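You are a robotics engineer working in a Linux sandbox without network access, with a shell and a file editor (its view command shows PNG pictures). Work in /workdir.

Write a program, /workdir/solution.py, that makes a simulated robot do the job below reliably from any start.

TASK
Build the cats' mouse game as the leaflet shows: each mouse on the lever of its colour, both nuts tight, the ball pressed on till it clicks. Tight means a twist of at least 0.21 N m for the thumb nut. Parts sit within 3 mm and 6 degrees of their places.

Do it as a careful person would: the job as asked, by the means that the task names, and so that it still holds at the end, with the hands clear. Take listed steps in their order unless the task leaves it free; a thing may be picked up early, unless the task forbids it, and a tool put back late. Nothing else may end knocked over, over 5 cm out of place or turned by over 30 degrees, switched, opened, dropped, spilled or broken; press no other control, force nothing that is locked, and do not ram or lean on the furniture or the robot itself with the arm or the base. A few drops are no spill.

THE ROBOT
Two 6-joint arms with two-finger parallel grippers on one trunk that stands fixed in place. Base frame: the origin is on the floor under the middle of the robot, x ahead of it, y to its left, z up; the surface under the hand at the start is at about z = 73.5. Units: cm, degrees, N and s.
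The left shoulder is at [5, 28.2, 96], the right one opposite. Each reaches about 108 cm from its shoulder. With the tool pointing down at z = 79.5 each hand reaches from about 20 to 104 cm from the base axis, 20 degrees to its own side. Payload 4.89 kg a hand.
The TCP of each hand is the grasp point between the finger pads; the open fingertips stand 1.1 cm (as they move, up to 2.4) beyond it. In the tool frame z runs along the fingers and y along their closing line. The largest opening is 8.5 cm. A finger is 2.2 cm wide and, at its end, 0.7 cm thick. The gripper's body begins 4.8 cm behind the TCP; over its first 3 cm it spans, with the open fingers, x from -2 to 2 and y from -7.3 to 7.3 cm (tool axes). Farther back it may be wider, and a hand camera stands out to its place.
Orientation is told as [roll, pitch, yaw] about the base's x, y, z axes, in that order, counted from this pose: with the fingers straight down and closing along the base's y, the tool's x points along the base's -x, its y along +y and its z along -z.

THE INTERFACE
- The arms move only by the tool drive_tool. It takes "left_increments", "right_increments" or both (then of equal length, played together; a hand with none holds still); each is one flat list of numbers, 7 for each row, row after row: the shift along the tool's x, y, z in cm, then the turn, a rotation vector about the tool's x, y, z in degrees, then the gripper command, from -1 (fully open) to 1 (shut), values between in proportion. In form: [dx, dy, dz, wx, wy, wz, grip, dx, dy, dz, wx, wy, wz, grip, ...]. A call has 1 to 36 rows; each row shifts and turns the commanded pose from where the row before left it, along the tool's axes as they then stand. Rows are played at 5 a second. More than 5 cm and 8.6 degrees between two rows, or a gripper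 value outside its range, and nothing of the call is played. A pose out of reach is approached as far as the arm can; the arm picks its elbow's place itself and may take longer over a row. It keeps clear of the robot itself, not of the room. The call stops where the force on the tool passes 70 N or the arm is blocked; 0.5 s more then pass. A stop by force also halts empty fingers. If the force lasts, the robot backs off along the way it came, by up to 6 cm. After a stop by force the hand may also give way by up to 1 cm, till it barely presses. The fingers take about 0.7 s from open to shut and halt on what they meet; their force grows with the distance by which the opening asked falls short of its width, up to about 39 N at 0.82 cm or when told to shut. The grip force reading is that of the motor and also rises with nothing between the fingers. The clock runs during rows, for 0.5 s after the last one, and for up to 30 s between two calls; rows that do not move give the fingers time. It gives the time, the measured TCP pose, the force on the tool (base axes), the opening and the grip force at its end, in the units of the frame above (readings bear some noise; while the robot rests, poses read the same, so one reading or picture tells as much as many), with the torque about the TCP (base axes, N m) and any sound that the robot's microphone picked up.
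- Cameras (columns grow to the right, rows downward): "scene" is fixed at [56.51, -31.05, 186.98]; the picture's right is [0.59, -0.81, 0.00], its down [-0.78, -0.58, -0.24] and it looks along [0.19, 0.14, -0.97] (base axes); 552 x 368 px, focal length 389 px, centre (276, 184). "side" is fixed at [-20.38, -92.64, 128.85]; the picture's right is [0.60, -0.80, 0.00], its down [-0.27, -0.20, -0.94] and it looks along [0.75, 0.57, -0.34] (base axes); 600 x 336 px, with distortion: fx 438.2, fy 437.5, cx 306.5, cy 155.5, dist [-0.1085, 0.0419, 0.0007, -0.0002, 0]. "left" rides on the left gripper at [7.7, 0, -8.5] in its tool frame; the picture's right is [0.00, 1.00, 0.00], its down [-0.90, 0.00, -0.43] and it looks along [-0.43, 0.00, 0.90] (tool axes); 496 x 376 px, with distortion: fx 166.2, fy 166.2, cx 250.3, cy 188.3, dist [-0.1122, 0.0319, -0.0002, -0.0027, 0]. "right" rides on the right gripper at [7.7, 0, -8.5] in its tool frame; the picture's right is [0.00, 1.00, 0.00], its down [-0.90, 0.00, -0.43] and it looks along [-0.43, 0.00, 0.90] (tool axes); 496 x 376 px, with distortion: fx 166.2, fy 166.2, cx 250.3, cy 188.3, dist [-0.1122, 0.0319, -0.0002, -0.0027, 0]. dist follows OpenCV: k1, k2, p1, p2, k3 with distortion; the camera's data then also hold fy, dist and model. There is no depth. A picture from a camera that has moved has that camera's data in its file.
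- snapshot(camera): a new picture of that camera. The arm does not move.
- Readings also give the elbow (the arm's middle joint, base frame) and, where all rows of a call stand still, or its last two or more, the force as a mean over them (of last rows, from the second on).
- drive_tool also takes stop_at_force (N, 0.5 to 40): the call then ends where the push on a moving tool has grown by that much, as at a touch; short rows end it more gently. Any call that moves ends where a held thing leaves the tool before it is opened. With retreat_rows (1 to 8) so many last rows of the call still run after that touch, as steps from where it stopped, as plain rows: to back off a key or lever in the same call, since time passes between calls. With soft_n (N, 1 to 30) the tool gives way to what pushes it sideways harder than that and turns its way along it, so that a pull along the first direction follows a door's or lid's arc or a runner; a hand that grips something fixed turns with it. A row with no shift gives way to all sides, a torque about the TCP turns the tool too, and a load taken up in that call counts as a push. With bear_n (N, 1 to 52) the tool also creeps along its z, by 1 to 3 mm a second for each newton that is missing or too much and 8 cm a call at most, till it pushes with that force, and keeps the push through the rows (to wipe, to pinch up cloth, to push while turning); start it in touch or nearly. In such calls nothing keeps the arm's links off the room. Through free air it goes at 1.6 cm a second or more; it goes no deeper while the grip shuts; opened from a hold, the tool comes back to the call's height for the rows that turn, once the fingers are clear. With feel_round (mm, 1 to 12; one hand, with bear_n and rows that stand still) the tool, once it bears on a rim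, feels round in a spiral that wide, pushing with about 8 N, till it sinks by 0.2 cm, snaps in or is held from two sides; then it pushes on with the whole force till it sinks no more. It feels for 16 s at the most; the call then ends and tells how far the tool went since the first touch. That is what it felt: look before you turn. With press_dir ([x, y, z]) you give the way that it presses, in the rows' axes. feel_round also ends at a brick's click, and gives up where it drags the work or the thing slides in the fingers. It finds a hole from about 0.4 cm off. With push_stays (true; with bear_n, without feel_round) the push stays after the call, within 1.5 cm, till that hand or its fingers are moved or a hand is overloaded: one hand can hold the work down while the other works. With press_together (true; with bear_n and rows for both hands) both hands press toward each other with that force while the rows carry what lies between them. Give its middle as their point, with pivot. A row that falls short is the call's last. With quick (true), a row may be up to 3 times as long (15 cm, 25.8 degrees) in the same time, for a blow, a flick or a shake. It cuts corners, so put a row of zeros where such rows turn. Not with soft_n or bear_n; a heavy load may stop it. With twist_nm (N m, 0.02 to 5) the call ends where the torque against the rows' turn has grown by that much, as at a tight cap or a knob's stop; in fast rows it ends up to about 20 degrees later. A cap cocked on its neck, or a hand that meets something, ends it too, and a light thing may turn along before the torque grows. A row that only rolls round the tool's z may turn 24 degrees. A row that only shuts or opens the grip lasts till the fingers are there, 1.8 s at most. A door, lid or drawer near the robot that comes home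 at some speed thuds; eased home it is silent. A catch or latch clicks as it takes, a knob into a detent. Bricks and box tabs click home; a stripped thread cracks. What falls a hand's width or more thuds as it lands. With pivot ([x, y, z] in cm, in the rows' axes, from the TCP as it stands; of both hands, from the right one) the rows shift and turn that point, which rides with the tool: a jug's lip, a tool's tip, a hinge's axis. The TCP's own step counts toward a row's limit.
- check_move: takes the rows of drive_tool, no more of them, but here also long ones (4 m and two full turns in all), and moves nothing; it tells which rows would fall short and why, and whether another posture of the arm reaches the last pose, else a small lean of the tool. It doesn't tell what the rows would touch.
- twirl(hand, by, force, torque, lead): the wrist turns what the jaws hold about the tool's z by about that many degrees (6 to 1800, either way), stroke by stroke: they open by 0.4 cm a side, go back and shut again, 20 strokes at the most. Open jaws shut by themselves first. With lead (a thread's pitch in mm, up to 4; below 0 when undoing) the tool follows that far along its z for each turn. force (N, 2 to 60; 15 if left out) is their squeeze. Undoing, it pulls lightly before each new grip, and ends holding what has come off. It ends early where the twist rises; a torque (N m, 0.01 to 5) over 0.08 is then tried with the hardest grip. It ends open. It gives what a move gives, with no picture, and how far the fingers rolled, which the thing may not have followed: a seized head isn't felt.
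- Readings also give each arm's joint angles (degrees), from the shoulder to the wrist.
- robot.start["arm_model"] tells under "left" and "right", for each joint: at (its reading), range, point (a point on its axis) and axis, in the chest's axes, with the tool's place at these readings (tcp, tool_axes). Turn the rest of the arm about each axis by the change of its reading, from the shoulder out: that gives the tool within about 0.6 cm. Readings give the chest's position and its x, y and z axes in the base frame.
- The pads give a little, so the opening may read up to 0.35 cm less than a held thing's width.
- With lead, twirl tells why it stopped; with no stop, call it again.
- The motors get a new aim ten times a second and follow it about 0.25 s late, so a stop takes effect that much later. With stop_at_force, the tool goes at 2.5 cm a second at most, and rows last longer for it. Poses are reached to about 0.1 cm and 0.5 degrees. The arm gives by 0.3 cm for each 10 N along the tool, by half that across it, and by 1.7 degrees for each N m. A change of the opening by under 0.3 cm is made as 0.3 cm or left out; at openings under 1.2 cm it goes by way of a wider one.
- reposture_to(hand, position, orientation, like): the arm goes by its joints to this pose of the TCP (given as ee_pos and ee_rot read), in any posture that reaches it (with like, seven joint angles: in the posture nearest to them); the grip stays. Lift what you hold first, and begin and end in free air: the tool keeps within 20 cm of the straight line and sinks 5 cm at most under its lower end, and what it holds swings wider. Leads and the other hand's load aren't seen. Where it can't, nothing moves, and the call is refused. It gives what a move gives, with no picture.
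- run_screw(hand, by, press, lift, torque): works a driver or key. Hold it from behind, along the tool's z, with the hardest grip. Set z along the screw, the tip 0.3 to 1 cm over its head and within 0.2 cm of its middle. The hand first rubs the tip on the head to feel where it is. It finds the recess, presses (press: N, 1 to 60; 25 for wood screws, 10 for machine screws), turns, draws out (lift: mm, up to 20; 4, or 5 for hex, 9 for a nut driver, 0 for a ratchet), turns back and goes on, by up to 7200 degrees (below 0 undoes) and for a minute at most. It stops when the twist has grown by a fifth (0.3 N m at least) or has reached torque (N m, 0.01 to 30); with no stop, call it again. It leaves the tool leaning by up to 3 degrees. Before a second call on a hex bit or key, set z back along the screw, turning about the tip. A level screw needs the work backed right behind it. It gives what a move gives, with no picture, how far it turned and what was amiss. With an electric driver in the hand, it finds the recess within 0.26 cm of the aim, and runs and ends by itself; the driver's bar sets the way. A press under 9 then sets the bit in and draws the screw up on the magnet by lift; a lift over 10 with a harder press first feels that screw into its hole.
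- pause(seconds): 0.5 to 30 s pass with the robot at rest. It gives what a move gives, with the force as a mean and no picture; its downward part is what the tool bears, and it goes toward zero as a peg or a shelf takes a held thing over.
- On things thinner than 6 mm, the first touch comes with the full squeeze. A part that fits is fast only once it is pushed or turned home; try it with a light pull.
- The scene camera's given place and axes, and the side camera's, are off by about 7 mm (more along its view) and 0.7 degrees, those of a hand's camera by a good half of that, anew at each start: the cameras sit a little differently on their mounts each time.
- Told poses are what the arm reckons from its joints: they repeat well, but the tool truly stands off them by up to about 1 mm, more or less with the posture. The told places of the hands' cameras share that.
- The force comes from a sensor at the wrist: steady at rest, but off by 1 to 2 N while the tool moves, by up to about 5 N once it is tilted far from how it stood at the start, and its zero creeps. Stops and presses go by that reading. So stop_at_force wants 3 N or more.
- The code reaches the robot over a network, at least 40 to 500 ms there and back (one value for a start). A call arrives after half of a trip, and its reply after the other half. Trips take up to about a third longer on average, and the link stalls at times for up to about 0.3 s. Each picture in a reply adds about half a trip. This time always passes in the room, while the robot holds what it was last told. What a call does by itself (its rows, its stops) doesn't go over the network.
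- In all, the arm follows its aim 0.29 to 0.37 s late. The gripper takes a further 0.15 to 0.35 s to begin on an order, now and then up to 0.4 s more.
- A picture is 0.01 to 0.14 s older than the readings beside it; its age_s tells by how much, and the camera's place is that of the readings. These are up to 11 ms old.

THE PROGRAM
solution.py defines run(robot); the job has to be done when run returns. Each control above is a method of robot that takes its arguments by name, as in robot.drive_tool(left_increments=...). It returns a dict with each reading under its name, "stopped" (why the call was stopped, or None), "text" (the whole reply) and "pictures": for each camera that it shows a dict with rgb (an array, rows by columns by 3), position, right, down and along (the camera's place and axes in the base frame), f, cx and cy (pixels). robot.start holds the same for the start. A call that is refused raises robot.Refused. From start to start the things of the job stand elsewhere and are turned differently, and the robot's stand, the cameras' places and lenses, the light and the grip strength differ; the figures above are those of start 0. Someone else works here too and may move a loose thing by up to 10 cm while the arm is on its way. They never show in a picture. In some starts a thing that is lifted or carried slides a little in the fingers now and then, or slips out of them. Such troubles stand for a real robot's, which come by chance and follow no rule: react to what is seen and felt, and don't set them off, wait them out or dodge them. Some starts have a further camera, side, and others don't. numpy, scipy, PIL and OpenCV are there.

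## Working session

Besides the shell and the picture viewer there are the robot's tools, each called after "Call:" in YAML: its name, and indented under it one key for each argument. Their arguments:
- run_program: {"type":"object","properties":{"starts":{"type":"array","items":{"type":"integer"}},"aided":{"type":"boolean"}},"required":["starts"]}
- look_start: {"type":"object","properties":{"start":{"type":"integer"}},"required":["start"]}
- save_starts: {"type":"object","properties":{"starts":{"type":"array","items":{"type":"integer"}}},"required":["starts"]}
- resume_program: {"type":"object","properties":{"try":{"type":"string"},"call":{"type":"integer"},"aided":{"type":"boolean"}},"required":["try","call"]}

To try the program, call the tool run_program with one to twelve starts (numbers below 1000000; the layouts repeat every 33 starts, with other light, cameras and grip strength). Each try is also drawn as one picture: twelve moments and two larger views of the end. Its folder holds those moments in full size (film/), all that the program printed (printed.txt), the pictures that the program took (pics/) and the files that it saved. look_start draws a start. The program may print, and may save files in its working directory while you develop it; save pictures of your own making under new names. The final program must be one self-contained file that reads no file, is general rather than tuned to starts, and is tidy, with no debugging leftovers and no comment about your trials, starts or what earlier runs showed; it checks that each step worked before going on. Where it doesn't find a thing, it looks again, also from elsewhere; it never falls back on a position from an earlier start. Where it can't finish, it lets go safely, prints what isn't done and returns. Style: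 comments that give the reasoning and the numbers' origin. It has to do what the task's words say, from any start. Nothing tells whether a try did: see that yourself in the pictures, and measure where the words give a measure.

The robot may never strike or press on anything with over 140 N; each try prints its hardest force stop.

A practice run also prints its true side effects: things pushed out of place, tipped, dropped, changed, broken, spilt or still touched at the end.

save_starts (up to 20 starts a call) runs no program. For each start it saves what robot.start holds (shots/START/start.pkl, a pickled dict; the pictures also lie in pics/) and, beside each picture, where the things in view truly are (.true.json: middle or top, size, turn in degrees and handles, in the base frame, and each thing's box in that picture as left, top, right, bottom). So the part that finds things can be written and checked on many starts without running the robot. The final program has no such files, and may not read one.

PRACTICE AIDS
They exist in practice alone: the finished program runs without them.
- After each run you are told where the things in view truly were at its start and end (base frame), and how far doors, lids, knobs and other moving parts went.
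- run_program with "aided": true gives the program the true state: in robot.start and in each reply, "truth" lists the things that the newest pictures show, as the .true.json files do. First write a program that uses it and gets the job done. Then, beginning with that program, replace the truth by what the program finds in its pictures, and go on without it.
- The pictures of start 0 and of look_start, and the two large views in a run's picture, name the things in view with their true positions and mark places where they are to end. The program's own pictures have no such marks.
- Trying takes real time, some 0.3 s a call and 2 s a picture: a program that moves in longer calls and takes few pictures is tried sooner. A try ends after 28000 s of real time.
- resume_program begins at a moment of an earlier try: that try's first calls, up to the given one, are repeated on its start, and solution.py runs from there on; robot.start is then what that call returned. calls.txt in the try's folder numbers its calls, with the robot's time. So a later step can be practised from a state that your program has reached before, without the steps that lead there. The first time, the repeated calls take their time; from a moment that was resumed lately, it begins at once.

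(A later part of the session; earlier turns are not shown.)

```bash
cd /workdir; cat src/40_find.py src/45_scene.py
```

```text
# ----------------------------------------------------------------------------------------------
# Finding things: a look from straight above proposes places, and the fit in space decides.
# ----------------------------------------------------------------------------------------------

CELL = 0.25  # of the pictures from above


def likeness(colours, name):
    """1 for the named colour, falling to 0. Strong colours fade and deepen with the light."""
    wanted = np.array(COLOURS[name], np.float32)
    strength = np.linalg.norm(wanted[:2])
    off, way = colours - wanted, wanted[:2] / strength
    along = (off[..., 0] * way[0] + off[..., 1] * way[1]) / (0.04 + 0.35 * strength)
    across = (off[..., 0] * way[1] - off[..., 1] * way[0]) / (0.05 + 0.17 * strength)
    return np.exp(-0.5 * (along ** 2 + across ** 2 + (off[..., 2] / (0.25 + 0.5 * strength)) ** 2))


def grain(image, faint):
    """The edges of an image as vectors of twice their angle, so that either sign counts alike;
    of length 1 where they are much steeper than `faint`."""
    image = image.reshape(*image.shape[:2], -1)
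    a, b = np.gradient(image, axis=(0, 1))
    aa, bb, ab = np.sum(a * a, 2), np.sum(b * b, 2), np.sum(a * b, 2)
    return np.dstack([aa - bb, 2 * ab]) / (aa + bb + faint ** 2)[..., None]


class Overhead:
    """Several views blended into one from above. Only what lies at the given height is sharp."""

    def __init__(self, views, low, high):
        self.views, self.low, self.layers = views, np.array(low, float), {}
        self.grid = np.moveaxis(np.mgrid[low[0]:high[0]:CELL, low[1]:high[1]:CELL, 0:1], 0, -1)[:, :, 0]

    def layer(self, height):
        height = round(height * 2.5) / 2.5
        if height not in self.layers:
            points = (self.grid + height * Z).astype(np.float32)
            total, weights = np.zeros(points.shape, np.float32), np.full(points.shape[:2], 1e-6)
            for view in self.views:
                eye = view.eye[:3, 3]
                near = slice(*np.searchsorted(points[0, :, 1], (eye[1] - 40, eye[1] + 40)))
                pixels = view.project(points[:, near])
                sight = np.linalg.norm(points[:, near] - eye, axis=2)
                weight = sample(view.clear, pixels) * view.inside(pixels) * (30 / sight) ** 6
                total[:, near] += weight[..., None] * sample(view.colours, pixels)
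                weights[:, near] += weight
            colours = (total / weights[..., None]).astype(np.float32)
            edges = grain(cv2.GaussianBlur(colours, (0, 0), 0.7) * np.float32((1.5, 1.5, 1)), 0.025)
            self.layers[height] = colours, cv2.GaussianBlur(edges, (0, 0), 0.8)
        return self.layers[height]


def stencil(shape, T):
    """A shape seen from above, around its origin: its area, the border outside that, its edges."""
    half = int(np.abs(apply(T, shape.cloud)[:, :2]).max() / CELL) + 7
    area = np.zeros((2 * half + 1,) * 2, np.uint8)

    def fill(points, value):
        corners = np.round((apply(T, points)[:, 1::-1] / CELL + half) * 16).astype(np.int32)
        cv2.fillConvexPoly(area, cv2.convexHull(corners), value, cv2.LINE_AA, 4)

    for corners in shape.corners:
        fill(corners, 255)
    for at, radius, side in shape.holes:
        if side * T[2, 2] > 0.9:
            fill(at + radius * ring(16), 0)
    area = cv2.GaussianBlur(area.astype(np.float32) / 255, (0, 0), 0.7)
    inner = area ** 3
    border = cv2.dilate(area, np.ones((7, 7))) * (1 - area) ** 3
    edges = grain(area, 0.2)
    return inner / inner.sum(), border / border.sum(), edges / np.linalg.norm(edges, axis=2).sum()


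def correlate(image, kernel):
    return cv2.filter2D(image, -1, kernel.astype(np.float32), borderType=cv2.BORDER_CONSTANT)


def proposals(kind, colour, overhead, floors):
    """Poses at which the view from above looks like such a part, the likeliest first."""
    found = []
    for number, (rest, level) in enumerate(kind.rests):
        turns = np.arange(0, 180 if len(kind.same) in (4, 48) else 360, 5 if kind.size > 5 else 15)
        best = np.zeros(overhead.grid.shape[:2] + (3,), np.float32)
        tints = [likeness(overhead.layer(floor + level)[0], colour) for floor in floors]
        for yaw in [0] if kind.round and number == 0 else turns:
            inner, border, edges = stencil(kind.shape, pose(rot=turn(Z, yaw)) @ rest)
            for floor, tint in zip(floors, tints):
                seen = overhead.layer(floor + level)[1]
                sharp = sum(correlate(seen[..., k], edges[..., k]) for k in (0, 1))
                score = np.maximum(sharp + 0.1, 0) * np.maximum(
                    correlate(tint, inner - 0.5 * border), 0)
                better = score > best[..., 0]
                best[better, 0], best[better, 1], best[better, 2] = score[better], yaw, floor
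        score = best[..., 0]
        for i, j in np.argwhere((score == cv2.dilate(score, np.ones((9, 9)))) & (score > 0.01)):
            _, yaw, floor = best[i, j]
            # The outlines of a lever and of the base hardly tell one end from the other.
            for flip in (0, 180) if kind.size > 5 and len(kind.same) == 1 else (0,):
                found.append((score[i, j],
                              pose(overhead.grid[i, j] + floor * Z, turn(Z, yaw + flip)) @ rest))
    return sorted(found, key=lambda entry: -entry[0])


def colour_share(body, colour, views, others):
    """How much of the body's visible bulk has the colour."""
    points = body.shape.cloud[::len(body.shape.cloud) // 150 + 1]
    points = points + 0.25 * unit(points.mean(0) - points)
    shares = []
    for view in views:
        spots, eye = apply(body.pose_in(view), points), view.eye[:3, 3]
        for other in others:
            spots = spots[~hidden(spots, eye, other.shape, other.pose_in(view), 0)]
        pixels = view.project(spots)
        shares += [*likeness(sample(view.colours, pixels[sample(view.clear, pixels) > 0.5]), colour)]
    return np.mean(shares) if shares else 0.0


def best_views(views, point, count):
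    """The nearest views that show the point."""
    showing = [v for v in views if sample(v.clear, v.project(point)) > 0.5]
    return sorted(showing, key=lambda v: np.linalg.norm(v.eye[:3, 3] - point))[:count]


def facing(mouse, views):
    """The pose of a fitted mouse, spun about its own axis so that its eyes and ears fit too."""
    spins = np.array([pose(rot=turn(Z, a)) for a in range(-180, 180)])
    score = np.zeros(len(spins))
    for view in views:
        T, eye = mouse.pose_in(view), view.eye[:3, 3]
        scale = view.focal[0] / np.linalg.norm(T[:3, 3] - eye)  # pixels to the cm
        off = view.colours[..., :2] - COLOURS["ear"][:2]
        pink, dark = np.exp(-np.sum(off * off, 2) / 0.125), 0.5 - view.colours[..., 2] / 5
        # Each counts by how it stands out from a patch some times its size, against what a sure
        # find gives: where one is due in plain sight but is missing, that speaks against the spin.
        for marks, image, patch, sure in (EARS, pink, 1.6, 0.4), (EYES, dark, 0.8, 0.05):
            image = np.clip(255 * image, 0, 255).astype(np.uint8)
            around = cv2.medianBlur(image, int(patch * scale) // 2 * 2 + 1)
            points = np.vstack([apply(T @ S, marks) for S in spins])
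            found = sample((image.astype(np.float32) - around) / 255 / sure, view.project(points))
            seen = ~(hidden(points, eye, mouse.shape, T, -0.05)
                     | hidden(points, eye, gripper(view.opening), view.true_tool, 0.1))
            score += np.reshape(seen * (np.clip(found, 0, 2) - 0.2), (len(spins), -1)).mean(1)
    mouse.score = gaussian_filter1d(score, 2, mode="wrap")  # DBG
    return mouse.T @ spins[np.argmax(gaussian_filter1d(score, 2, mode="wrap"))]
# ----------------------------------------------------------------------------------------------
# The scene: what is where.
# ----------------------------------------------------------------------------------------------

TABLE = 73.5  # as the task gives it
BOARD = TABLE + 0.9  # the top of the loose board that the game lies on
# The board's edge is rounded, so it shows a little under the top. The table's front edge and its
# half width are told from the board's middle.
BOARD_SIZE = (17.4, 45.0)
BOARD_SHAPE = Shape().box((-17.4, 17.4), (-45, 45), (-0.9, -0.13), foot=0)
TABLE_FRONT, TABLE_SIDE = -23.35, 67.8

FLAT = (0.8, 0.8, 0.03, 0.1, 0.1, 4)  # the slack of a thing that is known to lie flat
LOOSE = (0.8, 0.8, 0.6, 8, 8, 8)  # and of one that may lean


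class Part(Body):
    def __init__(self, sort, colour):
        super().__init__(KINDS[sort].shape, None)
        self.sort, self.kind, self.colour = sort, KINDS[sort], colour
        self.name = f"{colour} {sort}"
        self.on_base = None  # its pose on the base, once it is built in
        self.merit, self.flat = 0.0, sort == "base"  # how well it was seen; whether it lies flat

    @property
    def centre(self):
        return apply(self.T, self.kind.middle)

    @property
    def lean(self):
        """The angle between its own upright and the room's."""
        return min(angle((self.T @ S)[:3, 2], Z) for S in self.kind.same[[0, 1 % len(self.kind.same), -1]])


def depth_in(points, body):
    """How deep the points lie inside the body; below 0 outside."""
    points = apply(inv(body.T), points)
    return np.max([-(points @ planes[:, :3].T + planes[:, 3]).max(1)
                   for planes, _, _ in body.shape.solids], axis=0)


class Scene:
    def __init__(self):
        self.board, self.base = Body(BOARD_SHAPE, None, FLAT), Part("base", "beech")
        # Big and plain ones come first: what they explain is not mistaken for a smaller part.
        self.parts = [Part(*entry) for entry in [
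            ("lid", "cheese"), ("keeper", "brown"), ("wall", "white"),
            *(("lever", colour) for colour in LANES), *[("drum", "teal")] * 2,
            *[("drum", "beige")] * 2, *[("block", "white")] * 2, ("ball", "pink"),
            *[("nut", "brass")] * 2, *(("mouse", colour) for colour in LANES)]]

    def bodies(self, *but, near=None, radius=30):
        """The things whose places are known."""
        known = [b for b in (self.base, *self.parts) if b not in but and b.T is not None]
        return [b for b in known if near is None or b.held
                or np.linalg.norm(b.T[:2, 3] - near[:2]) < radius + b.kind.size]

    def move_base(self, T):
        self.base.T = T
        for part in self.parts:
            if part.on_base is not None:
                part.T = T @ part.on_base

    def floor(self, points):
        """The height of the board or the table under the points; 0 beside the table."""
        x, y, _ = np.moveaxis(apply(inv(self.board.T), points), -1, 0)
        return np.select([(abs(x) < BOARD_SIZE[0]) & (abs(y) < BOARD_SIZE[1]),
                          (x > TABLE_FRONT) & (abs(y) < TABLE_SIDE)], [BOARD, TABLE], 0)

    def at_back(self, points):
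        """Whether points lie behind the board, where the leaflet and the basket stand."""
        x, y, _ = np.moveaxis(apply(inv(self.board.T), points), -1, 0)
        return (x > BOARD_SIZE[0] + 2) & (y > -33)

    def at_cabinet(self, points):
        """Whether points lie by the tall cabinet, whose side is some 15 from the table's left end."""
        x, y, _ = np.moveaxis(apply(inv(self.board.T), points), -1, 0)
        return (x > TABLE_FRONT - 4) & (y > TABLE_SIDE + 10)

    def over_base(self, point, margin=0):
        return all(abs(apply(inv(self.base.T), point)[:2]) < np.add((10, 18), margin))

    def judge(self, part, T, views, slack=LOOSE, blurs=(3, 1.5, 0.9)):
        """Fits the part from pose T on; returns the fitted body and how well it is borne out."""
        body = Body(part.shape, T, slack)
        others = self.bodies(part, near=T[:3, 3], radius=12)
        if not views:
            return body, 0.0
        fit([body], views, others, blurs)
        if part.kind.round:  # its outline says nothing of its spin
            body.T = pose(body.T[:3, 3], swing(T[:3, 2], body.T[:3, 2]) @ T[:3, :3])
        fill = colour_share(body, part.colour, views, others)
        body.fill = fill  # DBG
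        return body, body.support * min(fill / 0.5, 1) * min(body.seen / 12, 1)

    def find(self, part, overhead, least=0.3, floors=(TABLE, BOARD)):
        """Looks for a part in a view from above, and sets its pose if it is there."""
        guesses = [] if part.T is None else [part.T]
        scores = []
        for score, T in proposals(part.kind, part.colour, overhead, floors):
            points = apply(T, part.shape.cloud[::5])
            if self.at_back(T[:3, 3]) or any(np.mean(depth_in(points, b) > -0.3) > 0.2
                                             for b in self.bodies(part, near=T[:3, 3], radius=5) if not b.held):
                continue
            if len(scores) == 8 or score < 0.5 * max(scores, default=0):
                break
            scores.append(score)
            guesses.append(T)
        fits = [self.judge(part, T, best_views(overhead.views, apply(T, part.kind.middle), 4))
                for T in guesses]
        body, part.merit = max(fits, key=lambda entry: entry[1], default=(None, 0))
        part.log = [(0, *f) for f in fits]  # DBG
        if part.merit < least:
            return False
        part.T = body.T
        part.flat = self.settle(part, best_views(overhead.views, part.centre, 4))
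        return True

    def find_near(self, part, views):
        """Looks where the part was, then as far around as someone may have moved it."""
        floors = [TABLE, BOARD]
        if self.over_base(part.centre, 4):
            floors += [BOARD + z for z in (PLATE, 2.8, 4.2, 5.9, 8.1)]  # it may lie on the game
        for radius, least in (4, 0.6), (15, 0.45):
            reach = radius + part.kind.size
            if self.find(part, Overhead(views, part.centre[:2] - reach, part.centre[:2] + reach),
                         least, floors):
                return True
        part.T = None
        return False

    def settle(self, part, views):
        """If the part rests flat on the board or the table, that fixes its height and tilt."""
        floor = self.floor(apply(part.T, part.shape.cloud)).max()
        for rest, _ in part.kind.rests:
            up = (part.T @ part.kind.same)[:, :3, :3] @ rest[2, :3]
            if part.kind.round:  # it may have rolled
                axis = part.T[:3, 2] * (np.sign(part.T[2, 2]) if len(part.kind.same) == 48 else 1)
                across = unit(Z - axis * axis[2])
                up = [axis * rest[2, 2] + across * np.sqrt(max(1 - rest[2, 2] ** 2, 0))]
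            R = swing(max(up, key=lambda v: v[2]), Z) @ part.T[:3, :3]
            T = pose(part.centre - R @ part.kind.middle, R)
            T[2, 3] = floor - (part.shape.cloud @ R[2]).min()
            points = apply(T, part.shape.cloud)
            gaps = (points - apply(part.T, part.shape.cloud))[:, 2]
            # With no neighbour or edge to lean on it must lie flat, whatever shadows suggest.
            free = np.ptp(self.floor(points)) == 0 and all(
                depth_in(points, b).max() < -0.3
                for b in self.bodies(part, near=T[:3, 3], radius=13) if not b.held)
            if np.abs(gaps).max() < (0.7 if free else 0.45) and apart(T, part.T)[1] < 6 + 4 * free:
                flat, merit = self.judge(part, T, views, FLAT, (1.5, 0.9))
                if merit > (0.7 if free else 0.9) * part.merit:
                    part.T = flat.T
                    return True
        return False

    def find_base(self, views):
        """Finds the board and the base, and with them how the cameras sit on the hands."""
        overhead = Overhead(views, (56, -90), (122, 76))

        def middle(axis, edges):
            """Where the long straight edges across this axis match their known spacing."""
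            lines = [np.roll(overhead.layer(z)[1][..., 0].mean(1 - axis) * (1 - 2 * axis),
                             -round(offset / CELL)) for offset, z in edges]
            return overhead.low[axis] + CELL * np.argmax(gaussian_filter1d(sum(lines), 1.5))

        x, y = BOARD_SIZE
        self.board.T = pose((
            middle(0, [(TABLE_FRONT, TABLE), (-x, BOARD), (x, BOARD)]),
            middle(1, [(-TABLE_SIDE, TABLE), (-y, BOARD), (y, BOARD), (TABLE_SIDE, TABLE)]), BOARD))
        guesses = [T for _, T in proposals(self.base.kind, self.base.colour, overhead, [BOARD])
                   if self.floor(T[:3, 3]) == BOARD]
        fits = [self.judge(self.base, T, best_views(views, T[:3, 3], 3), FLAT)[0]
                for T in guesses[:8]]
        if not fits:
            return False
        self.base.T = max(fits, key=lambda body: body.support * min(body.seen / 300, 1)).T
        self.calibrate(views)
        fit([self.board], views, [self.base])
        return min(self.base.support, self.board.support) > 0.5

    def calibrate(self, views):
        """Fits how the cameras sit on the hands: only then do views from all sides agree."""
        near = [v for v in views if abs(v.eye[1, 3] - self.base.T[1, 3]) < 34]
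        self.base.T = pose((*self.base.T[:2, 3], BOARD), turn(Z, heading(self.base.T)))
        self.base.slack = np.array((1, 1, 0.003, 0.02, 0.02, 4))
        fit([self.base], near, (), (4, 2.5, 1.5, 1), dict.fromkeys(v.camera for v in near))

    def find_parts(self, views):
        middle = self.board.T[:2, 3]
        overhead = Overhead(views, middle - (29, TABLE_SIDE), middle + (30, TABLE_SIDE))
        for part in self.parts:
            if part.T is None:
                self.find(part, overhead)

    def find_again(self, views):
        """Forgets the loose parts that are no longer seen in their places, and seeks them."""
        self.find_base_near(views)
        for part in self.bodies(self.base):
            if part.on_base is None and not part.held and self.judge(
                    part, part.T, best_views(views, part.centre, 4))[1] < 0.45:
                part.T = None
        self.find_parts(views)

    def find_base_near(self, views):
        """Follows the base where it was nudged, or finds it as far off as it may have been put."""
        before = self.base.T

        def tried(T):
            self.move_base(T)
            body = Body(self.base.shape, T, FLAT)
            fit([body], best_views(views, T[:3, 3], 4), self.bodies(self.base), (6, 3, 1.5, 0.8))
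            return body.support * min(body.seen / 100, 1), body.T

        fits = [tried(before)]
        if fits[0][0] < 0.62:
            overhead = Overhead(views, before[:2, 3] - 32, before[:2, 3] + 32)
            fits += [tried(T) for T in [
                T for _, T in proposals(self.base.kind, self.base.colour, overhead, [BOARD])
                if apart(T, before)[0] < 14 and apart(T, before)[1] < 70][:5]]
        support, T = max(fits, key=lambda entry: entry[0])
        log("base", T[:3, 3], round(heading(T), 2), np.array([f[0] for f in fits]))  # DBG
        self.move_base(pose((*T[:2, 3], BOARD), turn(Z, heading(T))) if support > 0.5 else before)
        return support > 0.5
```

```bash
cd /workdir; cat src/50_arm.py src/60_plan.py src/65_steps.py
```

```text
# ----------------------------------------------------------------------------------------------
# The arms.
# ----------------------------------------------------------------------------------------------

DOWN = np.diag([-1.0, 1.0, -1.0])  # the tool at roll, pitch and yaw 0
OPEN = 8.5
STRETCH = 0.992  # the elbow is still bent by 15 degrees


def tool_pose(at, angles=(0, 0, 0)):
    return pose(at, Rotation.from_euler("xyz", angles, degrees=True).as_matrix() @ DOWN)


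def angles_of(T):
    return Rotation.from_matrix(T[:3, :3] @ DOWN).as_euler("xyz", degrees=True)


def line(A, B, step, angle_step=8.4):
    """Poses from A (left out) to B. Roll, pitch and yaw change evenly, so the wrist never goes
    round the back, where its joint ends."""
    a, b = angles_of(A), angles_of(B)
    roll, pitch, yaw = abs(b - a)
    count = int(max(np.linalg.norm(B[:3, 3] - A[:3, 3]) / step,
                    np.hypot(roll + yaw, pitch) / angle_step)) + 1
    return [tool_pose(A[:3, 3] + s * (B[:3, 3] - A[:3, 3]), a + s * (b - a))
            for s in np.arange(1, count + 1) / count]


class Arm:
    """One arm: where its links go, how it is driven, and its camera."""

    # Link lengths from arm_model: upper arm, forearm, sideways step, wrist link, wrist to TCP.
    UPPER, FORE, SIDE, WRIST, HAND = 42.5, 39.2, 13.3, 10.0, 24.2

    def __init__(self, robot, name):
        self.robot, self.name, self.side = robot, name, 1 if name == "left" else -1
        self.reply, self.camera = robot.start, Camera()
        self.shoulder = (np.array(robot.start["chest position"]) + np.array(
            robot.start["arm_model"][name]["point"][0]) @ np.array(robot.start["chest axes"]))
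        self.aim, self.asked = self.tool, OPEN  # the commanded pose and opening

    def read(self, key):
        return np.array(self.reply[f"{self.name}_{key}"], float)

    @property
    def tool(self):
        return tool_pose(self.read("ee_pos"), self.read("ee_rot"))

    @property
    def opening(self):
        return float(self.read("width"))

    def posture(self, T):
        """For tool poses: the stretch of the arm (1 is straight), the last joint's angle, and
        the points that its wrist and forearm run through."""
        along = T[..., :3, 2]
        wrist = T[..., :3, 3] - self.HAND * along
        x, y, _ = np.moveaxis(wrist - self.shoulder, -1, 0)
        bearing = np.arctan2(y, x) + self.side * np.arcsin(np.minimum(self.SIDE / np.hypot(x, y), 1))
        across = np.stack([-np.sin(bearing), np.cos(bearing), 0 * bearing], -1)
        link = unit(np.cross(along, across))
        bend = wrist - self.WRIST * link
        end = bend + self.side * self.SIDE * across
        roll = np.degrees(np.arctan2(-np.sum(link * T[..., :3, 1], -1),
                                     -np.sum(link * T[..., :3, 0], -1)))
        stretch = np.linalg.norm(end - self.shoulder, axis=-1) / (self.UPPER + self.FORE)
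        return stretch, roll, [wrist, bend, (bend + end) / 2, end,
                               *(end + k * unit(self.shoulder - end) for k in (8, 16, 24))]

    def within_reach(self, T):
        """T, drawn in toward the shoulder if it is too far out."""
        for _ in range(3):
            excess = max(self.posture(T)[0] - STRETCH, 0) * (self.UPPER + self.FORE)
            T = shifted(T, excess * unit((self.shoulder - T[:3, 3]) * (1, 1, 0)))
        return T

    def rows(self, path):
        rows, last = [], self.aim
        for T in path:
            step = inv(last) @ T
            rows += [*step[:3, 3], *rotvec(step[:3, :3]), 1 - 2 * self.asked / OPEN]
            last = T
        return [float(value) for value in rows]

    def note(self, reply, goal):
        """Keeps the commanded pose: by reckoning, which has no noise, unless the tool is elsewhere."""
        self.reply = reply
        distance, turning = apart(goal, self.tool)
        self.aim = self.tool if reply["stopped"] or distance > 0.15 or turning > 0.6 else goal

    def play(self, path, **options):
        """Drives through the poses; returns why it was stopped, or None."""
        for first in range(0, len(path), 36):
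            piece = path[first:first + 36]
            self.note(self.robot.drive_tool(**{f"{self.name}_increments": self.rows(piece)},
                                            **options), piece[-1])
            if self.reply["stopped"]:
                break
        return self.reply["stopped"]

    def go(self, *goals, step=4.0, **options):
        path = [self.aim]
        for goal in goals:
            path += line(path[-1], goal, step)
        return self.play(path[1:], **options)

    def grip(self, opening):
        self.asked = float(np.clip(opening, 0, OPEN))
        self.play([self.aim] * 2)
        return self.opening

    def look(self):
        picture = self.robot.snapshot(camera=self.name)["pictures"][self.name]
        return View(picture, self.camera, self.opening)
# ----------------------------------------------------------------------------------------------
# Planning: which hand takes a part how, so that it can also put it where it is to go.
# ----------------------------------------------------------------------------------------------

RISE = 5.0  # this far over its hold on a loose part the hand is clear of it


def surface(corners, step):
    """Points about a step apart all over a convex solid."""
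    points = [corners]
    for a, b, c in corners[ConvexHull(corners).simplices]:
        n = int(max(np.linalg.norm(v) for v in (a - b, b - c, c - a)) / step * 1.5) + 1
        points.append([(i * a + j * b + (n - i - j) * c) / n
                       for i in range(n + 1) for j in range(n + 1 - i)])
    points = np.vstack(points)
    kept = np.unique(np.round(points / step), axis=0, return_index=True)[1]
    return np.r_[corners, points[kept]]


@lru_cache(maxsize=None)
def hand_points(opening):
    """Points on the fingers, and on the rest of the hand."""
    solids = gripper(opening).corners + HAND_BACK.corners
    return (np.vstack([surface(c, 0.35) for c in solids[:2]]),
            np.vstack([surface(c, 1.0) for c in solids[2:]]))


class Ground:
    """The height of everything, seen from above. A hand that is clear of it can go straight up."""

    CELL, LOW, HIGH = 0.2, np.array((36, -96)), np.array((128, 92))

    def __init__(self, scene, *but, extra=()):
        self.grid = np.moveaxis(np.mgrid[self.LOW[0]:self.HIGH[0]:self.CELL,
                                         self.LOW[1]:self.HIGH[1]:self.CELL, 0:1], 0, -1)[:, :, 0]
        # The leaflet, the tallest thing at the back, is 27 high.
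        self.top = np.where(scene.at_back(self.grid), TABLE + 28, scene.floor(self.grid))
        self.top[scene.at_cabinet(self.grid)] = 250
        self.top, self.widened = self.top.astype(np.float32), {}
        for body in (*scene.bodies(*but), *extra):
            if not body.held:
                self.add(body)

    def cells(self, points):
        cells = np.round((points[..., :2] - self.LOW) / self.CELL).astype(int)
        return tuple(np.moveaxis(np.clip(cells, 0, np.array(self.top.shape) - 1), -1, 0))

    def add(self, body):
        for (planes, _, _), corners in zip(body.shape.solids, body.shape.corners):
            i, j = self.cells(apply(body.T, corners))
            window = np.s_[i.min():i.max() + 1, j.min():j.max() + 1]
            normals = planes[:, :3] @ body.T[:3, :3].T
            room = 0.05 - planes[:, 3] - (self.grid[window] - body.T[:3, 3]) @ normals.T
            limit = room / (normals[:, 2] + 1e-9)
            rising = normals[:, 2] + 1e-9 > 0
            top, bottom = limit[..., rising].min(-1), limit[..., ~rising].max(-1)
            self.top[window] = np.maximum(self.top[window], np.where(top > bottom, top - 0.05, 0))

    def highest(self, points, within):
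        if within not in self.widened:
            size = 2 * round(abs(within) / self.CELL) + 1
            form = cv2.getStructuringElement(cv2.MORPH_ELLIPSE if size < 12 else cv2.MORPH_RECT,
                                             (size, size))
            self.widened[within] = (cv2.dilate if within > 0 else cv2.erode)(self.top, form)
        return self.widened[within][self.cells(points)]

    def gap(self, points, within):
        """How far the points can sink before they meet what lies within that distance of them."""
        return np.min(points[:, 2] - self.highest(points, within))

    def room(self, arm, tool, opening, wary=0.0):
        """How far the hand can sink, keeping 0.1 cm under the fingers and 0.6 under the rest."""
        fingers, rest = hand_points(round(opening, 1))
        return min(self.gap(apply(tool, fingers), 0.2 + wary) - 0.1,
                   self.gap(apply(tool, rest), 0.8 + wary) - 0.6,
                   self.gap(np.array(arm.posture(tool)[2]), 5) - 5.5)


@lru_cache(maxsize=None)
def grips_of(kind):
    """Tool poses in the part's frame, with the widths there and a cost for a hold that is
    shallow or far from the middle."""
    tools, widths, costs = [], [], []
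    for point, closing, width in kind.grips:
        for side in (closing, -closing):
            for tilt in range(-120, 121, 5):
                along = turn(side, tilt) @ -Z
                R = np.array([np.cross(side, along), side, along]).T
                for depth in kind.depths:
                    tools.append(pose(point - (finger_reach(width) - depth) * along, R))
                    widths.append(width)
                    costs.append(0.8 * (max(kind.depths) - depth) / np.ptp(kind.depths)
                                 + 0.4 * np.linalg.norm(np.subtract(point, kind.grips[0][0])))
    return np.array(tools), np.array(widths), np.array(costs)


class Holds:
    """The ways in which the hands can hold a part at one of some poses, and rise from there."""

    def __init__(self, arms, kind, poses, ground, rise=RISE, steepest=56):
        self.arms, self.ground, self.checked = arms, ground, {}
        self.grips, self.widths, _ = grips_of(kind)
        self.poses = np.reshape(np.array(poses)[:, None] @ kind.same, (-1, 4, 4))
        self.tools = self.poses[:, None] @ self.grips
        tilt = np.degrees(np.arccos(np.clip(-self.tools[..., 2, 2], -1, 1)))
        yaw = np.degrees(np.arctan2(-self.tools[..., 0, 1], self.tools[..., 1, 1]))
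        # Fingers close level, or nearly so, or the lower one would have to get under the part.
        usable = (tilt <= steepest) & (abs(self.tools[..., 2, 1]) < 0.26) & (abs(yaw) < 170)
        tools = self.tools[usable]
        raised = tools + pose(rise * Z) - np.eye(4)
        self.costs = np.full((len(arms), *usable.shape), np.inf)
        for costs, arm in zip(self.costs, arms):
            stretch, roll, _ = arm.posture(tools)
            stretch = np.maximum(stretch, arm.posture(raised)[0])
            cost = (tilt[usable] / 40 + (roll / 150) ** 2 + 25 * np.maximum(stretch - 0.965, 0)
                    + 6 * abs(tools[:, 2, 1]))
            costs[usable] = np.where((stretch < STRETCH) & (abs(roll) < 160), cost, np.inf)
        self.bounds = self.costs.min(1)

    def hands(self):
        """The arms that have any hold here."""
        return [arm for a, arm in enumerate(self.arms)
                if any(self.best(a, g)[0] < np.inf for g in np.argsort(self.bounds[a]))]

    def best(self, a, g):
        """For arm a and grip g: the cost, the part's pose and the opening to come or go with."""
        if (a, g) not in self.checked:
            best, arm, width = (np.inf, None, None), self.arms[a], self.widths[g]
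            for k in np.argsort(self.costs[a, :, g]):
                cost, tool = self.costs[a, k, g], self.tools[k, g]
                if cost >= best[0]:
                    break
                if self.ground.room(arm, tool, width) < 0:
                    continue
                for spare, wary, penalty in (1.6, 0.4, 0), (1.2, 0, 0.4), (0.6, 0, 1.0):
                    if (cost + penalty < best[0]
                            and self.ground.room(arm, tool, width + spare, wary) >= 0):
                        best = cost + penalty, self.poses[k], width + spare
            self.checked[a, g] = best
        return self.checked[a, g]


Move = namedtuple("Move", "cost arm grip width start wide goal release")


def plan_move(kind, take, put):
    """The cheapest move from one Holds to another, or None."""
    shallow = grips_of(kind)[2]
    bounds, best = take.bounds + put.bounds + shallow, None
    for a, g in zip(*np.unravel_index(np.argsort(bounds, axis=None), bounds.shape)):
        if bounds[a, g] >= (best.cost if best else np.inf):
            break
        end = put.best(a, g)
        if end[0] < np.inf:
            start = take.best(a, g)
            cost = start[0] + end[0] + shallow[g]
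            if cost < (best.cost if best else np.inf):
                best = Move(cost, take.arms[a], take.grips[g], take.widths[g], *start[1:], *end[1:])
    return best


def free_spots(scene, ground, part):
    """For each spot where the part can stand: its poses there, and how crowded they are."""
    kind = part.kind
    spots = scene.board.T[:3, 3] + np.mgrid[-20:18:2.0, -64:65:2.0, 0:1].reshape(3, -1).T
    spots[:, 2] = scene.floor(spots)
    yaws = [0] if len(kind.same) >= 24 else range(0, 360 if len(kind.same) == 1 else 180, 15)
    poses = np.array([pose(rot=turn(Z, yaw)) @ kind.rests[0][0] for yaw in yaws])
    crowding = []
    for T in poses:
        points = apply(T, part.shape.cloud[::3]) + spots[:, None]
        free = ((ground.highest(points, 1.6).max(1) < spots[:, 2] + 0.1)
                & (ground.highest(points, -1.0).min(1) > spots[:, 2] - 0.1)
                & (ground.highest(points, -3.0).min(1) > TABLE - 0.1))
        crowded = sum(ground.highest(points, r).max(1) > BOARD + 0.3 for r in (3, 4.5, 6))
        crowding.append(np.where(free, crowded, np.inf))
    return [(pose(spot) @ poses[row == row.min()], row.min())
            for spot, row in zip(spots, np.transpose(crowding)) if row.min() < np.inf]


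def plan_rest(scene, ground, part, take, onward=None):
    """The best move that stands the part upright on a free spot; if at all possible on one
    from which it can go on to the Holds `onward`."""
    spots, crews = free_spots(scene, ground, part), [h.hands() for h in (take, onward) if h]
    if not spots or not all(crews):
        return None
    places = np.array([poses[0][:3, 3] for poses, _ in spots])
    aim = np.mean([h.poses[0, :3, 3] for h in (take, onward) if h], axis=0)
    drawback = np.linalg.norm(places - aim, axis=1) / 30 + [0.8 * crowded for _, crowded in spots]
    # The spots are tried in the order of a rough guess, with the hand straight down on them.
    tools = np.array([pose(place + 3 * Z, DOWN) for place in places])
    guess = drawback + sum(25 * np.maximum(np.min([arm.posture(tools)[0] for arm in crew], 0), 0.96)
                           for crew in crews)
    best = None
    for count in range(20):
        k = np.argmin(guess)
        guess += 1.5 * (np.linalg.norm(places - places[k], axis=1) < 7)
        move = plan_move(part.kind, take, Holds(take.arms, part.kind, spots[k][0], ground))
        if move:
            cost = move.cost + drawback[k]
            if onward:
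                then = plan_move(part.kind, Holds(take.arms, part.kind, [move.goal], ground), onward)
                cost += 2 * then.cost if then else 50
            if not best or cost < best.cost:
                best = move._replace(cost=cost)
        if count > 3 and best and best.cost < 50:
            break
    return best
# ----------------------------------------------------------------------------------------------
# The leaflet's steps 2 to 10.
# ----------------------------------------------------------------------------------------------

# at: the part's origin on the base; entry: how far above that it first meets its peg or slot.
Step = namedtuple("Step", "sort colour at entry")

STEPS = [
    *(Step("lever", colour, (AXLE_X + 1.3, y, 2.82), 1.9) for colour, y in LANES.items()),
    Step("keeper", "brown", (AXLE_X, MIDDLE, 5.3), 1.5),
    *(Step("mouse", colour, (STUD_X, y, 4.02), 1.5) for colour, y in LANES.items()),
    *(Step("block", "white", (STUD_X, y, 4.18), 7.8) for y in ENDS),
    Step("wall", "white", (WALL_X, MIDDLE, 4.18), 0.8),
    Step("lid", "cheese", (STUD_X, MIDDLE, 7.58), 2.25),
    *(Step("nut", "brass", (STUD_X, y, 9.0), 0.95) for y in ENDS),
    *(Step("drum", colour, (*POST, 3.4 + 4 * k), 17.4 - 4 * k)
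      for k, colour in enumerate(("beige", "teal", "beige", "teal"))),
    Step("ball", "pink", (*POST, 20.24), 1.4),
]
```

```bash
cd /workdir; cat src/70_hands.py src/99_debug.py
```

```text
# ----------------------------------------------------------------------------------------------
# Handling: looking, taking and setting down.
# ----------------------------------------------------------------------------------------------

TOUCH = 4  # N; the force reading is off by 1 to 2 N while the tool moves


class Setback(Exception):
    """Something did not go as planned, and the step is to be tried again."""


class Hands:
    def __init__(self, robot):
        self.robot, self.scene = robot, Scene()
        self.arms = [Arm(robot, "left"), Arm(robot, "right")]
        # The part in the working hand, the move that it was taken for, and its width in the grip.
        self.held, self.move, self.width = None, None, 0

    def nearest(self, point):
        return min(self.arms, key=lambda arm: arm.posture(pose(point, DOWN))[0])

    def park(self, arm):
        """Beside the robot and short of the table, the hand is out of the other one's way."""
        home = tool_pose((48, 46 * arm.side, 106))
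        if apart(arm.aim, home)[0] > 2:
            self.fly(arm, home)

    def travel(self, arm, goal):
        self.park(next(other for other in self.arms if other is not arm))
        self.fly(arm, goal)

    def fly(self, arm, goal):
        """Goes up, across and down, no higher than need be: what slips out shall not fall far."""
        if self.scene.base.T is None:  # the first looks are all taken from above the post's height
            arm.go(goal, goal)
            return
        ground = Ground(self.scene)
        points = np.vstack(hand_points(round(max(arm.asked, arm.opening), 1)))[::3]
        if self.held:
            points = np.r_[points, apply(self.held.T, self.held.shape.cloud)]

        def spare(T):
            """A loose part may be anywhere by now, and none is taller than 5.6."""
            spots = apply(T, points)
            return min(ground.gap(spots, 2.4) - 1, spots[:, 2].min() - BOARD - 6.6,
                       ground.gap(np.array(arm.posture(T)[2]), 5) - 6)

        direct = [arm.aim, *line(arm.aim, goal, 4.0)]
        for height in np.arange(BOARD + 7, BOARD + 45, 1.5):
            across = [arm.within_reach(shifted(T, max(height - T[2, 3], 0) * Z)) for T in direct]
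            if all(spare(T) > 0 for T in across):
                break
        # The arm lags and would cut the corners, so it waits there.
        up, down = ([arm.within_reach(T) for T in line(a, b, 3.0)] if apart(a, b)[0] > 0.5 else []
                    for a, b in ((arm.aim, across[0]), (across[-1], goal)))
        stopped = arm.go(*up, *up[-1:], *across, *across[-1:] * bool(down), *down, step=4.9)
        self.check_hold(arm)
        if stopped:
            raise Setback(f"the {arm.name} arm was stopped on its way: {stopped}")

    def check_hold(self, arm):
        if self.held and abs(arm.opening - self.width) > 0.6:
            part, self.held = self.held, None
            part.T, part.held = arm.tool @ part.T, False
            part.T[2, 3] = BOARD + 1
            raise Setback(f"the {part.name} is not in the fingers")

    def look_at(self, arm, point, earlier=(), distance=17, but=None):
        """Takes a picture of the point, from a side that the earlier views leave open."""
        ground, options = Ground(self.scene), []
        covers = [b for b in self.scene.bodies(but, near=point, radius=12) if not b.held]
        around = point + 1.2 * ring(8) + 0.5 * Z
        sight = turn(X, -8) @ Z  # just ahead of the fingers
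        for lean, yaw, more in product((0, 15, 30, 45), range(-120, 121, 30), (0, 5, 11)):
            R = turn(Y, -lean) @ turn(Z, yaw) @ DOWN
            tool = pose(point - R @ apply(MOUNT, (distance + more) * sight), R)
            eye, (stretch, roll, _) = (tool @ MOUNT)[:3, 3], arm.posture(tool)
            parallax = min([50, *(angle(eye - point, v.eye[:3, 3] - point) for v in earlier)])
            cost = more / 8 + lean / 50 - parallax / 15 + apart(tool, arm.aim)[1] / 200
            cost += 3 * sum(hidden(around, eye, b.shape, b.T, 0).mean() for b in covers)
            cost += 500 * max(stretch - STRETCH, 0) + 50 * (abs(roll) > 160)
            options.append((cost, tool))
        tools = [arm.within_reach(tool) for _, tool in sorted(options, key=lambda entry: entry[0])]
        high = arm.within_reach(shifted(tools[0], 20 * Z))
        arm.asked = OPEN
        self.travel(arm, next((T for T in tools if ground.room(arm, T, OPEN, 1.6) > 2
                               and T[2, 3] > BOARD + 7.5), high))
        return arm.look()

    def survey(self):
        """Pictures of all that the arms can reach: a near row leaning forward, then a far one."""
        views = []
        for arm in self.arms:
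            arm.asked = OPEN
            # The forearm runs 13 outboard of the hand, and on the left a tall cabinet stands near.
            outer, inner = (39, 2) if arm.side > 0 else (-62, -14)
            for x, y, z, pitch in [*((68, y, 97, -12) for y in np.linspace(outer, inner, 3)),
                                   *((80, y, 99, 0) for y in np.linspace(inner, outer, 4))]:
                self.travel(arm, tool_pose((x, y, z), (0, pitch, 0)))
                views.append(arm.look())
        return views

    def first_look(self):
        """Finds the base, learns from it how the cameras sit, and finds the parts."""
        views = self.survey()
        if not self.scene.find_base(views):
            self.scene.base.T = None
            raise Setback("the base was not found")
        x, y, _ = self.scene.base.T[:3, 3]
        for arm in self.arms[::-1]:
            for angles in (0, 0, 65), (0, -35, 0), (0, 0, -65):
                place = (min(x - 9, 79), arm.side * max(arm.side * (y + 2), -2), 99)
                self.travel(arm, tool_pose(place, angles))
                views.append(arm.look())
        self.scene.calibrate(views)
        self.scene.find_parts(views)

    def inspect(self, part):
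        """Two close looks from different sides tell just how a loose part lies."""
        for _ in range(3):
            if part.T is None:
                self.scene.find_again(self.survey())
            if part.T is None:
                continue
            point, arm, views = part.centre, self.nearest(part.centre), []
            for _ in range(2):
                views.append(self.look_at(arm, point, views, but=part))
            if self.scene.find_near(part, views) and np.linalg.norm(part.centre - point) < 3:
                if part.sort == "mouse":
                    part.T = facing(part, views)
                return views
        raise Setback(f"the {part.name} was not found")

    def take(self, part, move, views):
        """Takes the part as planned, after a last look from just above it."""
        arm, grip = move.arm, inv(part.T) @ move.start @ move.grip
        views = ([v for v in views if v.camera is arm.camera]
                 or [self.look_at(arm, part.centre, but=part)])
        closing = (part.T @ grip)[:3, 1]
        back = RISE * unit(Z - closing * closing[2])
        arm.asked = move.wide
        self.travel(arm, shifted(part.T @ grip, back))
        arm.grip(move.wide)
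        views.append(arm.look())
        slack = (0.3, 0.3, 0.02, 0.2, 0.2, 3) if part.flat else (0.3, 0.3, 0.3, 4, 4, 4)
        body, _ = self.scene.judge(part, part.T, views, slack, (2, 1.2, 0.8))
        merit = self.scene.judge(part, body.T, views[-1:], ARM_SLACK, (1.2,))[1]
        if part.sort == "mouse" and part.lean < 5:
            body.T = facing(body, views)
        log("take", part.name, arm.name, "angles", angles_of(body.T @ grip), "shift", body.T[:3, 3] - part.T[:3, 3], f"{apart(body.T, part.T)[1]:.1f}deg merit {merit:.2f}")  # DBG
        if merit < 0.35 or apart(body.T, part.T)[0] > 0.6 or apart(body.T, part.T)[1] > 15:
            raise Setback(f"the {part.name} is not where it was")
        tool = body.T @ grip
        arm.go(shifted(tool, back * 0.9))
        stopped = arm.go(tool, step=0.5, stop_at_force=TOUCH)
        if stopped and apart(arm.tool, tool)[0] > 0.25:
            arm.go(shifted(tool, back))
            raise Setback(f"the fingers met something beside the {part.name}")
        arm.grip(0)
        log("   width", arm.opening, move.width, "off", (inv(arm.tool) @ tool)[:3, 3], rotvec((inv(arm.tool) @ tool)[:3, :3]), "F", arm.read("ft_force"), stopped)  # DBG
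        if not -0.4 < move.width - arm.opening < 0.4 + part.kind.give:
            arm.grip(move.wide)
            arm.go(shifted(tool, back))
            raise Setback(f"the {part.name} was not gripped as planned")
        # The pads centre the part; along them it is off by as much as the arm fell short.
        part.T = pose((inv(arm.tool) @ tool)[:3, 3] * (1, 0, 1)) @ inv(move.grip)
        self.held, self.move, self.width, part.held = part, move, arm.opening, True
        # What lies on the game may be caught in it, and the game must not come up with it.
        if part is not self.scene.base and self.scene.over_base(tool[:3, 3]) and arm.go(
                shifted(arm.aim, 1.5 * Z), step=0.3, stop_at_force=6):
            self.check_hold(arm)
            arm.go(tool)
            self.release(arm, move.wide)
            raise Setback(f"the {part.name} is caught")

    def release(self, arm, opening, rise=RISE):
        part, self.held = self.held, None
        part.T, part.held = arm.tool @ part.T, False
        arm.grip(opening)
        arm.go(arm.within_reach(shifted(arm.aim, rise * Z)), step=1.5)

    def set_down(self, place):
        """Lowers the held part till it touches; returns how far over the place that was."""
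        arm, tool = self.move.arm, place @ inv(self.held.T)
        self.travel(arm, shifted(tool, RISE * Z))
        arm.go(shifted(tool, -0.6 * Z), step=0.5, stop_at_force=TOUCH)
        self.check_hold(arm)
        log("   set down", arm.tool[:3, 3] - tool[:3, 3], bool(arm.reply["stopped"]))  # DBG
        return arm.tool[2, 3] - tool[2, 3]

    def put_back(self):
        self.set_down(self.move.start)
        self.release(self.move.arm, self.move.wide)

    def shift(self, part, move, views):
        """Moves a part to a free spot."""
        self.take(part, move, views)
        if self.set_down(move.goal) < 1:
            self.release(move.arm, move.release)
        else:  # something has been put there meanwhile
            self.put_back()
            self.scene.find_again(self.survey())

    def holds_on(self, part, keep_clear=(), depth=0):
        """Looks at a loose part; returns the views and the holds on it. If there are none, a
        neighbour that hems it in is moved first."""
        for _ in range(3):
            views = self.inspect(part)
            take = Holds(self.arms, part.kind, [part.T], Ground(self.scene, part))
            if take.hands():
                return views, take
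            cloud = apply(part.T, part.shape.cloud)
            near = [p for p in self.scene.bodies(part, self.scene.base, *keep_clear,
                                                 near=part.centre, radius=10) if p.on_base is None]
            if not near or depth > 1:
                break
            self.put_aside(max(near, key=lambda p: depth_in(cloud, p).max() + 99 * bool(Holds(
                self.arms, part.kind, [part.T], Ground(self.scene, part, p)).hands())),
                (*keep_clear, part), depth + 1)
        raise Setback(f"the fingers have no room at the {part.name}")

    def put_aside(self, part, keep_clear, depth=0):
        views, take = self.holds_on(part, keep_clear, depth)
        move = plan_rest(self.scene, Ground(self.scene, part, extra=keep_clear), part, take)
        if not move:
            raise Setback(f"there is no free spot for the {part.name}")
        self.shift(part, move, views)


import pickle, time, os, traceback
np.set_printoptions(precision=2, suppress=True, linewidth=250)
CALLS = [0]
LOG = []
def log(*a):
    with open("log.txt", "a") as f: print(f"[{CALLS[0]}]", *a, file=f)
def state_of(b):
    S = b.scene
    return dict(parts=[(p.T, p.held, p.on_base, p.flat, p.merit) for p in (S.base, *S.parts)], board=S.board.T,
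                arms=[(a.aim, a.asked, a.camera.error, a.camera.woods) for a in b.arms], width=b.width, calls=CALLS[0],
                move=b.move and tuple(b.move._replace(arm=b.arms.index(b.move.arm))))
def restore(b, st):
    S = b.scene
    for p, v in zip((S.base, *S.parts), st["parts"]):
        p.T, p.held, p.on_base, p.flat, p.merit = v
        if p.held: b.held = p
    S.board.T, b.width, CALLS[0] = st["board"], st["width"], st["calls"]
    if st.get("move"): m = Move(*st["move"]); b.move = m._replace(arm=b.arms[m.arm])
    for a, v in zip(b.arms, st["arms"]):
        a.aim, a.asked, a.camera.error, a.camera.woods = v
        a.camera.woods = [w for w in a.camera.woods if not np.isnan(w).any()]
MARKS = {}
def mark(name, b, **more):
    st = state_of(b); st.update({k: tuple(v) if isinstance(v, tuple) else v for k, v in more.items()}); st["name"] = name
    MARKS[CALLS[0]] = st
    if name != "hover": log("=====", name, more.get("step", ("", ""))[:2], f"t={max(a.reply['time'] for a in b.arms):.0f}")
    pickle.dump((MARKS, LOG), open("marks.pkl", "wb"))
class Spy:
    def __init__(self, robot):
        self.robot, self.start, self.b = robot, robot.start, None
    def __getattr__(self, name):
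        def call(**k):
            r = getattr(self.robot, name)(**k)
            CALLS[0] += 1
            e = {x: y for x, y in r.items() if x not in ("pictures", "text", "truth")}
            if name == "snapshot":
                e["picture"] = {x: y for x, y in r["pictures"][k["camera"]].items() if x != "rgb"}
                e["state"] = state_of(self.b) if self.b else None
                e["opening"] = [a.opening for a in self.b.arms if a.name == k["camera"]][0]
                e["truth"] = r.get("truth")
                os.makedirs("views", exist_ok=True)
                cv2.imwrite(f"views/{CALLS[0]}.png", np.asarray(r["pictures"][k["camera"]]["rgb"])[:, :, ::-1])
                if e["state"]: e["state"]["arms"] = [(*v[:3], np.median(v[3], 0) if v[3] else None) for v in e["state"]["arms"]]
            elif r["stopped"] or name != "drive_tool": e["text"] = r["text"]
            for x in r:
                if 'leant' in x or 'blocked' in str(r.get('stopped')) and x == 'stopped': log('!!!!', x, r['stopped'])
            LOG.append((CALLS[0], name, {x: y for x, y in k.items()}, e))
            return r
        return call
_init = Hands.__init__
def _spied(self, robot):
    spy = Spy(robot); _init(self, spy); spy.b = self
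Hands.__init__ = _spied
_run = run
def guarded(f):
    def run(robot):
        try: f(robot)
        except SystemExit: pass
        except Exception: print(traceback.format_exc()[-700:])
        pickle.dump((MARKS, LOG), open("marks.pkl", "wb"))
    return run
run = guarded(_run)
def resumed(robot, run, call):
    """Builder in the state of the last mark or snapshot up to this call."""
    M, L = pickle.load(open(f"/workdir/runs/{run}/marks.pkl", "rb"))
    start = pickle.load(open("/workdir/shots/0/start.pkl", "rb"))
    class R:
        def __getattr__(self, name): return getattr(robot, name)
    r = R(); r.start = start
    b = Builder(r)
    if call in M: st = M[call]
    else:
        st = [l for l in L if l[0] <= call and l[1] == "snapshot"][-1][3]["state"]
        st["arms"] = [(*v[:3], [v[3]] * 9) for v in st["arms"]]
    restore(b, st); CALLS[0] = call
    MARKS.update({k: v for k, v in M.items() if k <= call}); LOG.extend(l for l in L if l[0] <= call)
    for a in b.arms:
        a.reply = [l for l in L if l[0] <= call and l[1] != "snapshot"][-1][3]
        if call not in M: a.aim = a.tool
    return b, st
def extra(r):
    return [l for l in r["text"].split("\n") if not l.startswith(("time", "left", "right", "chest", "hardest", "stops so"))]
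```

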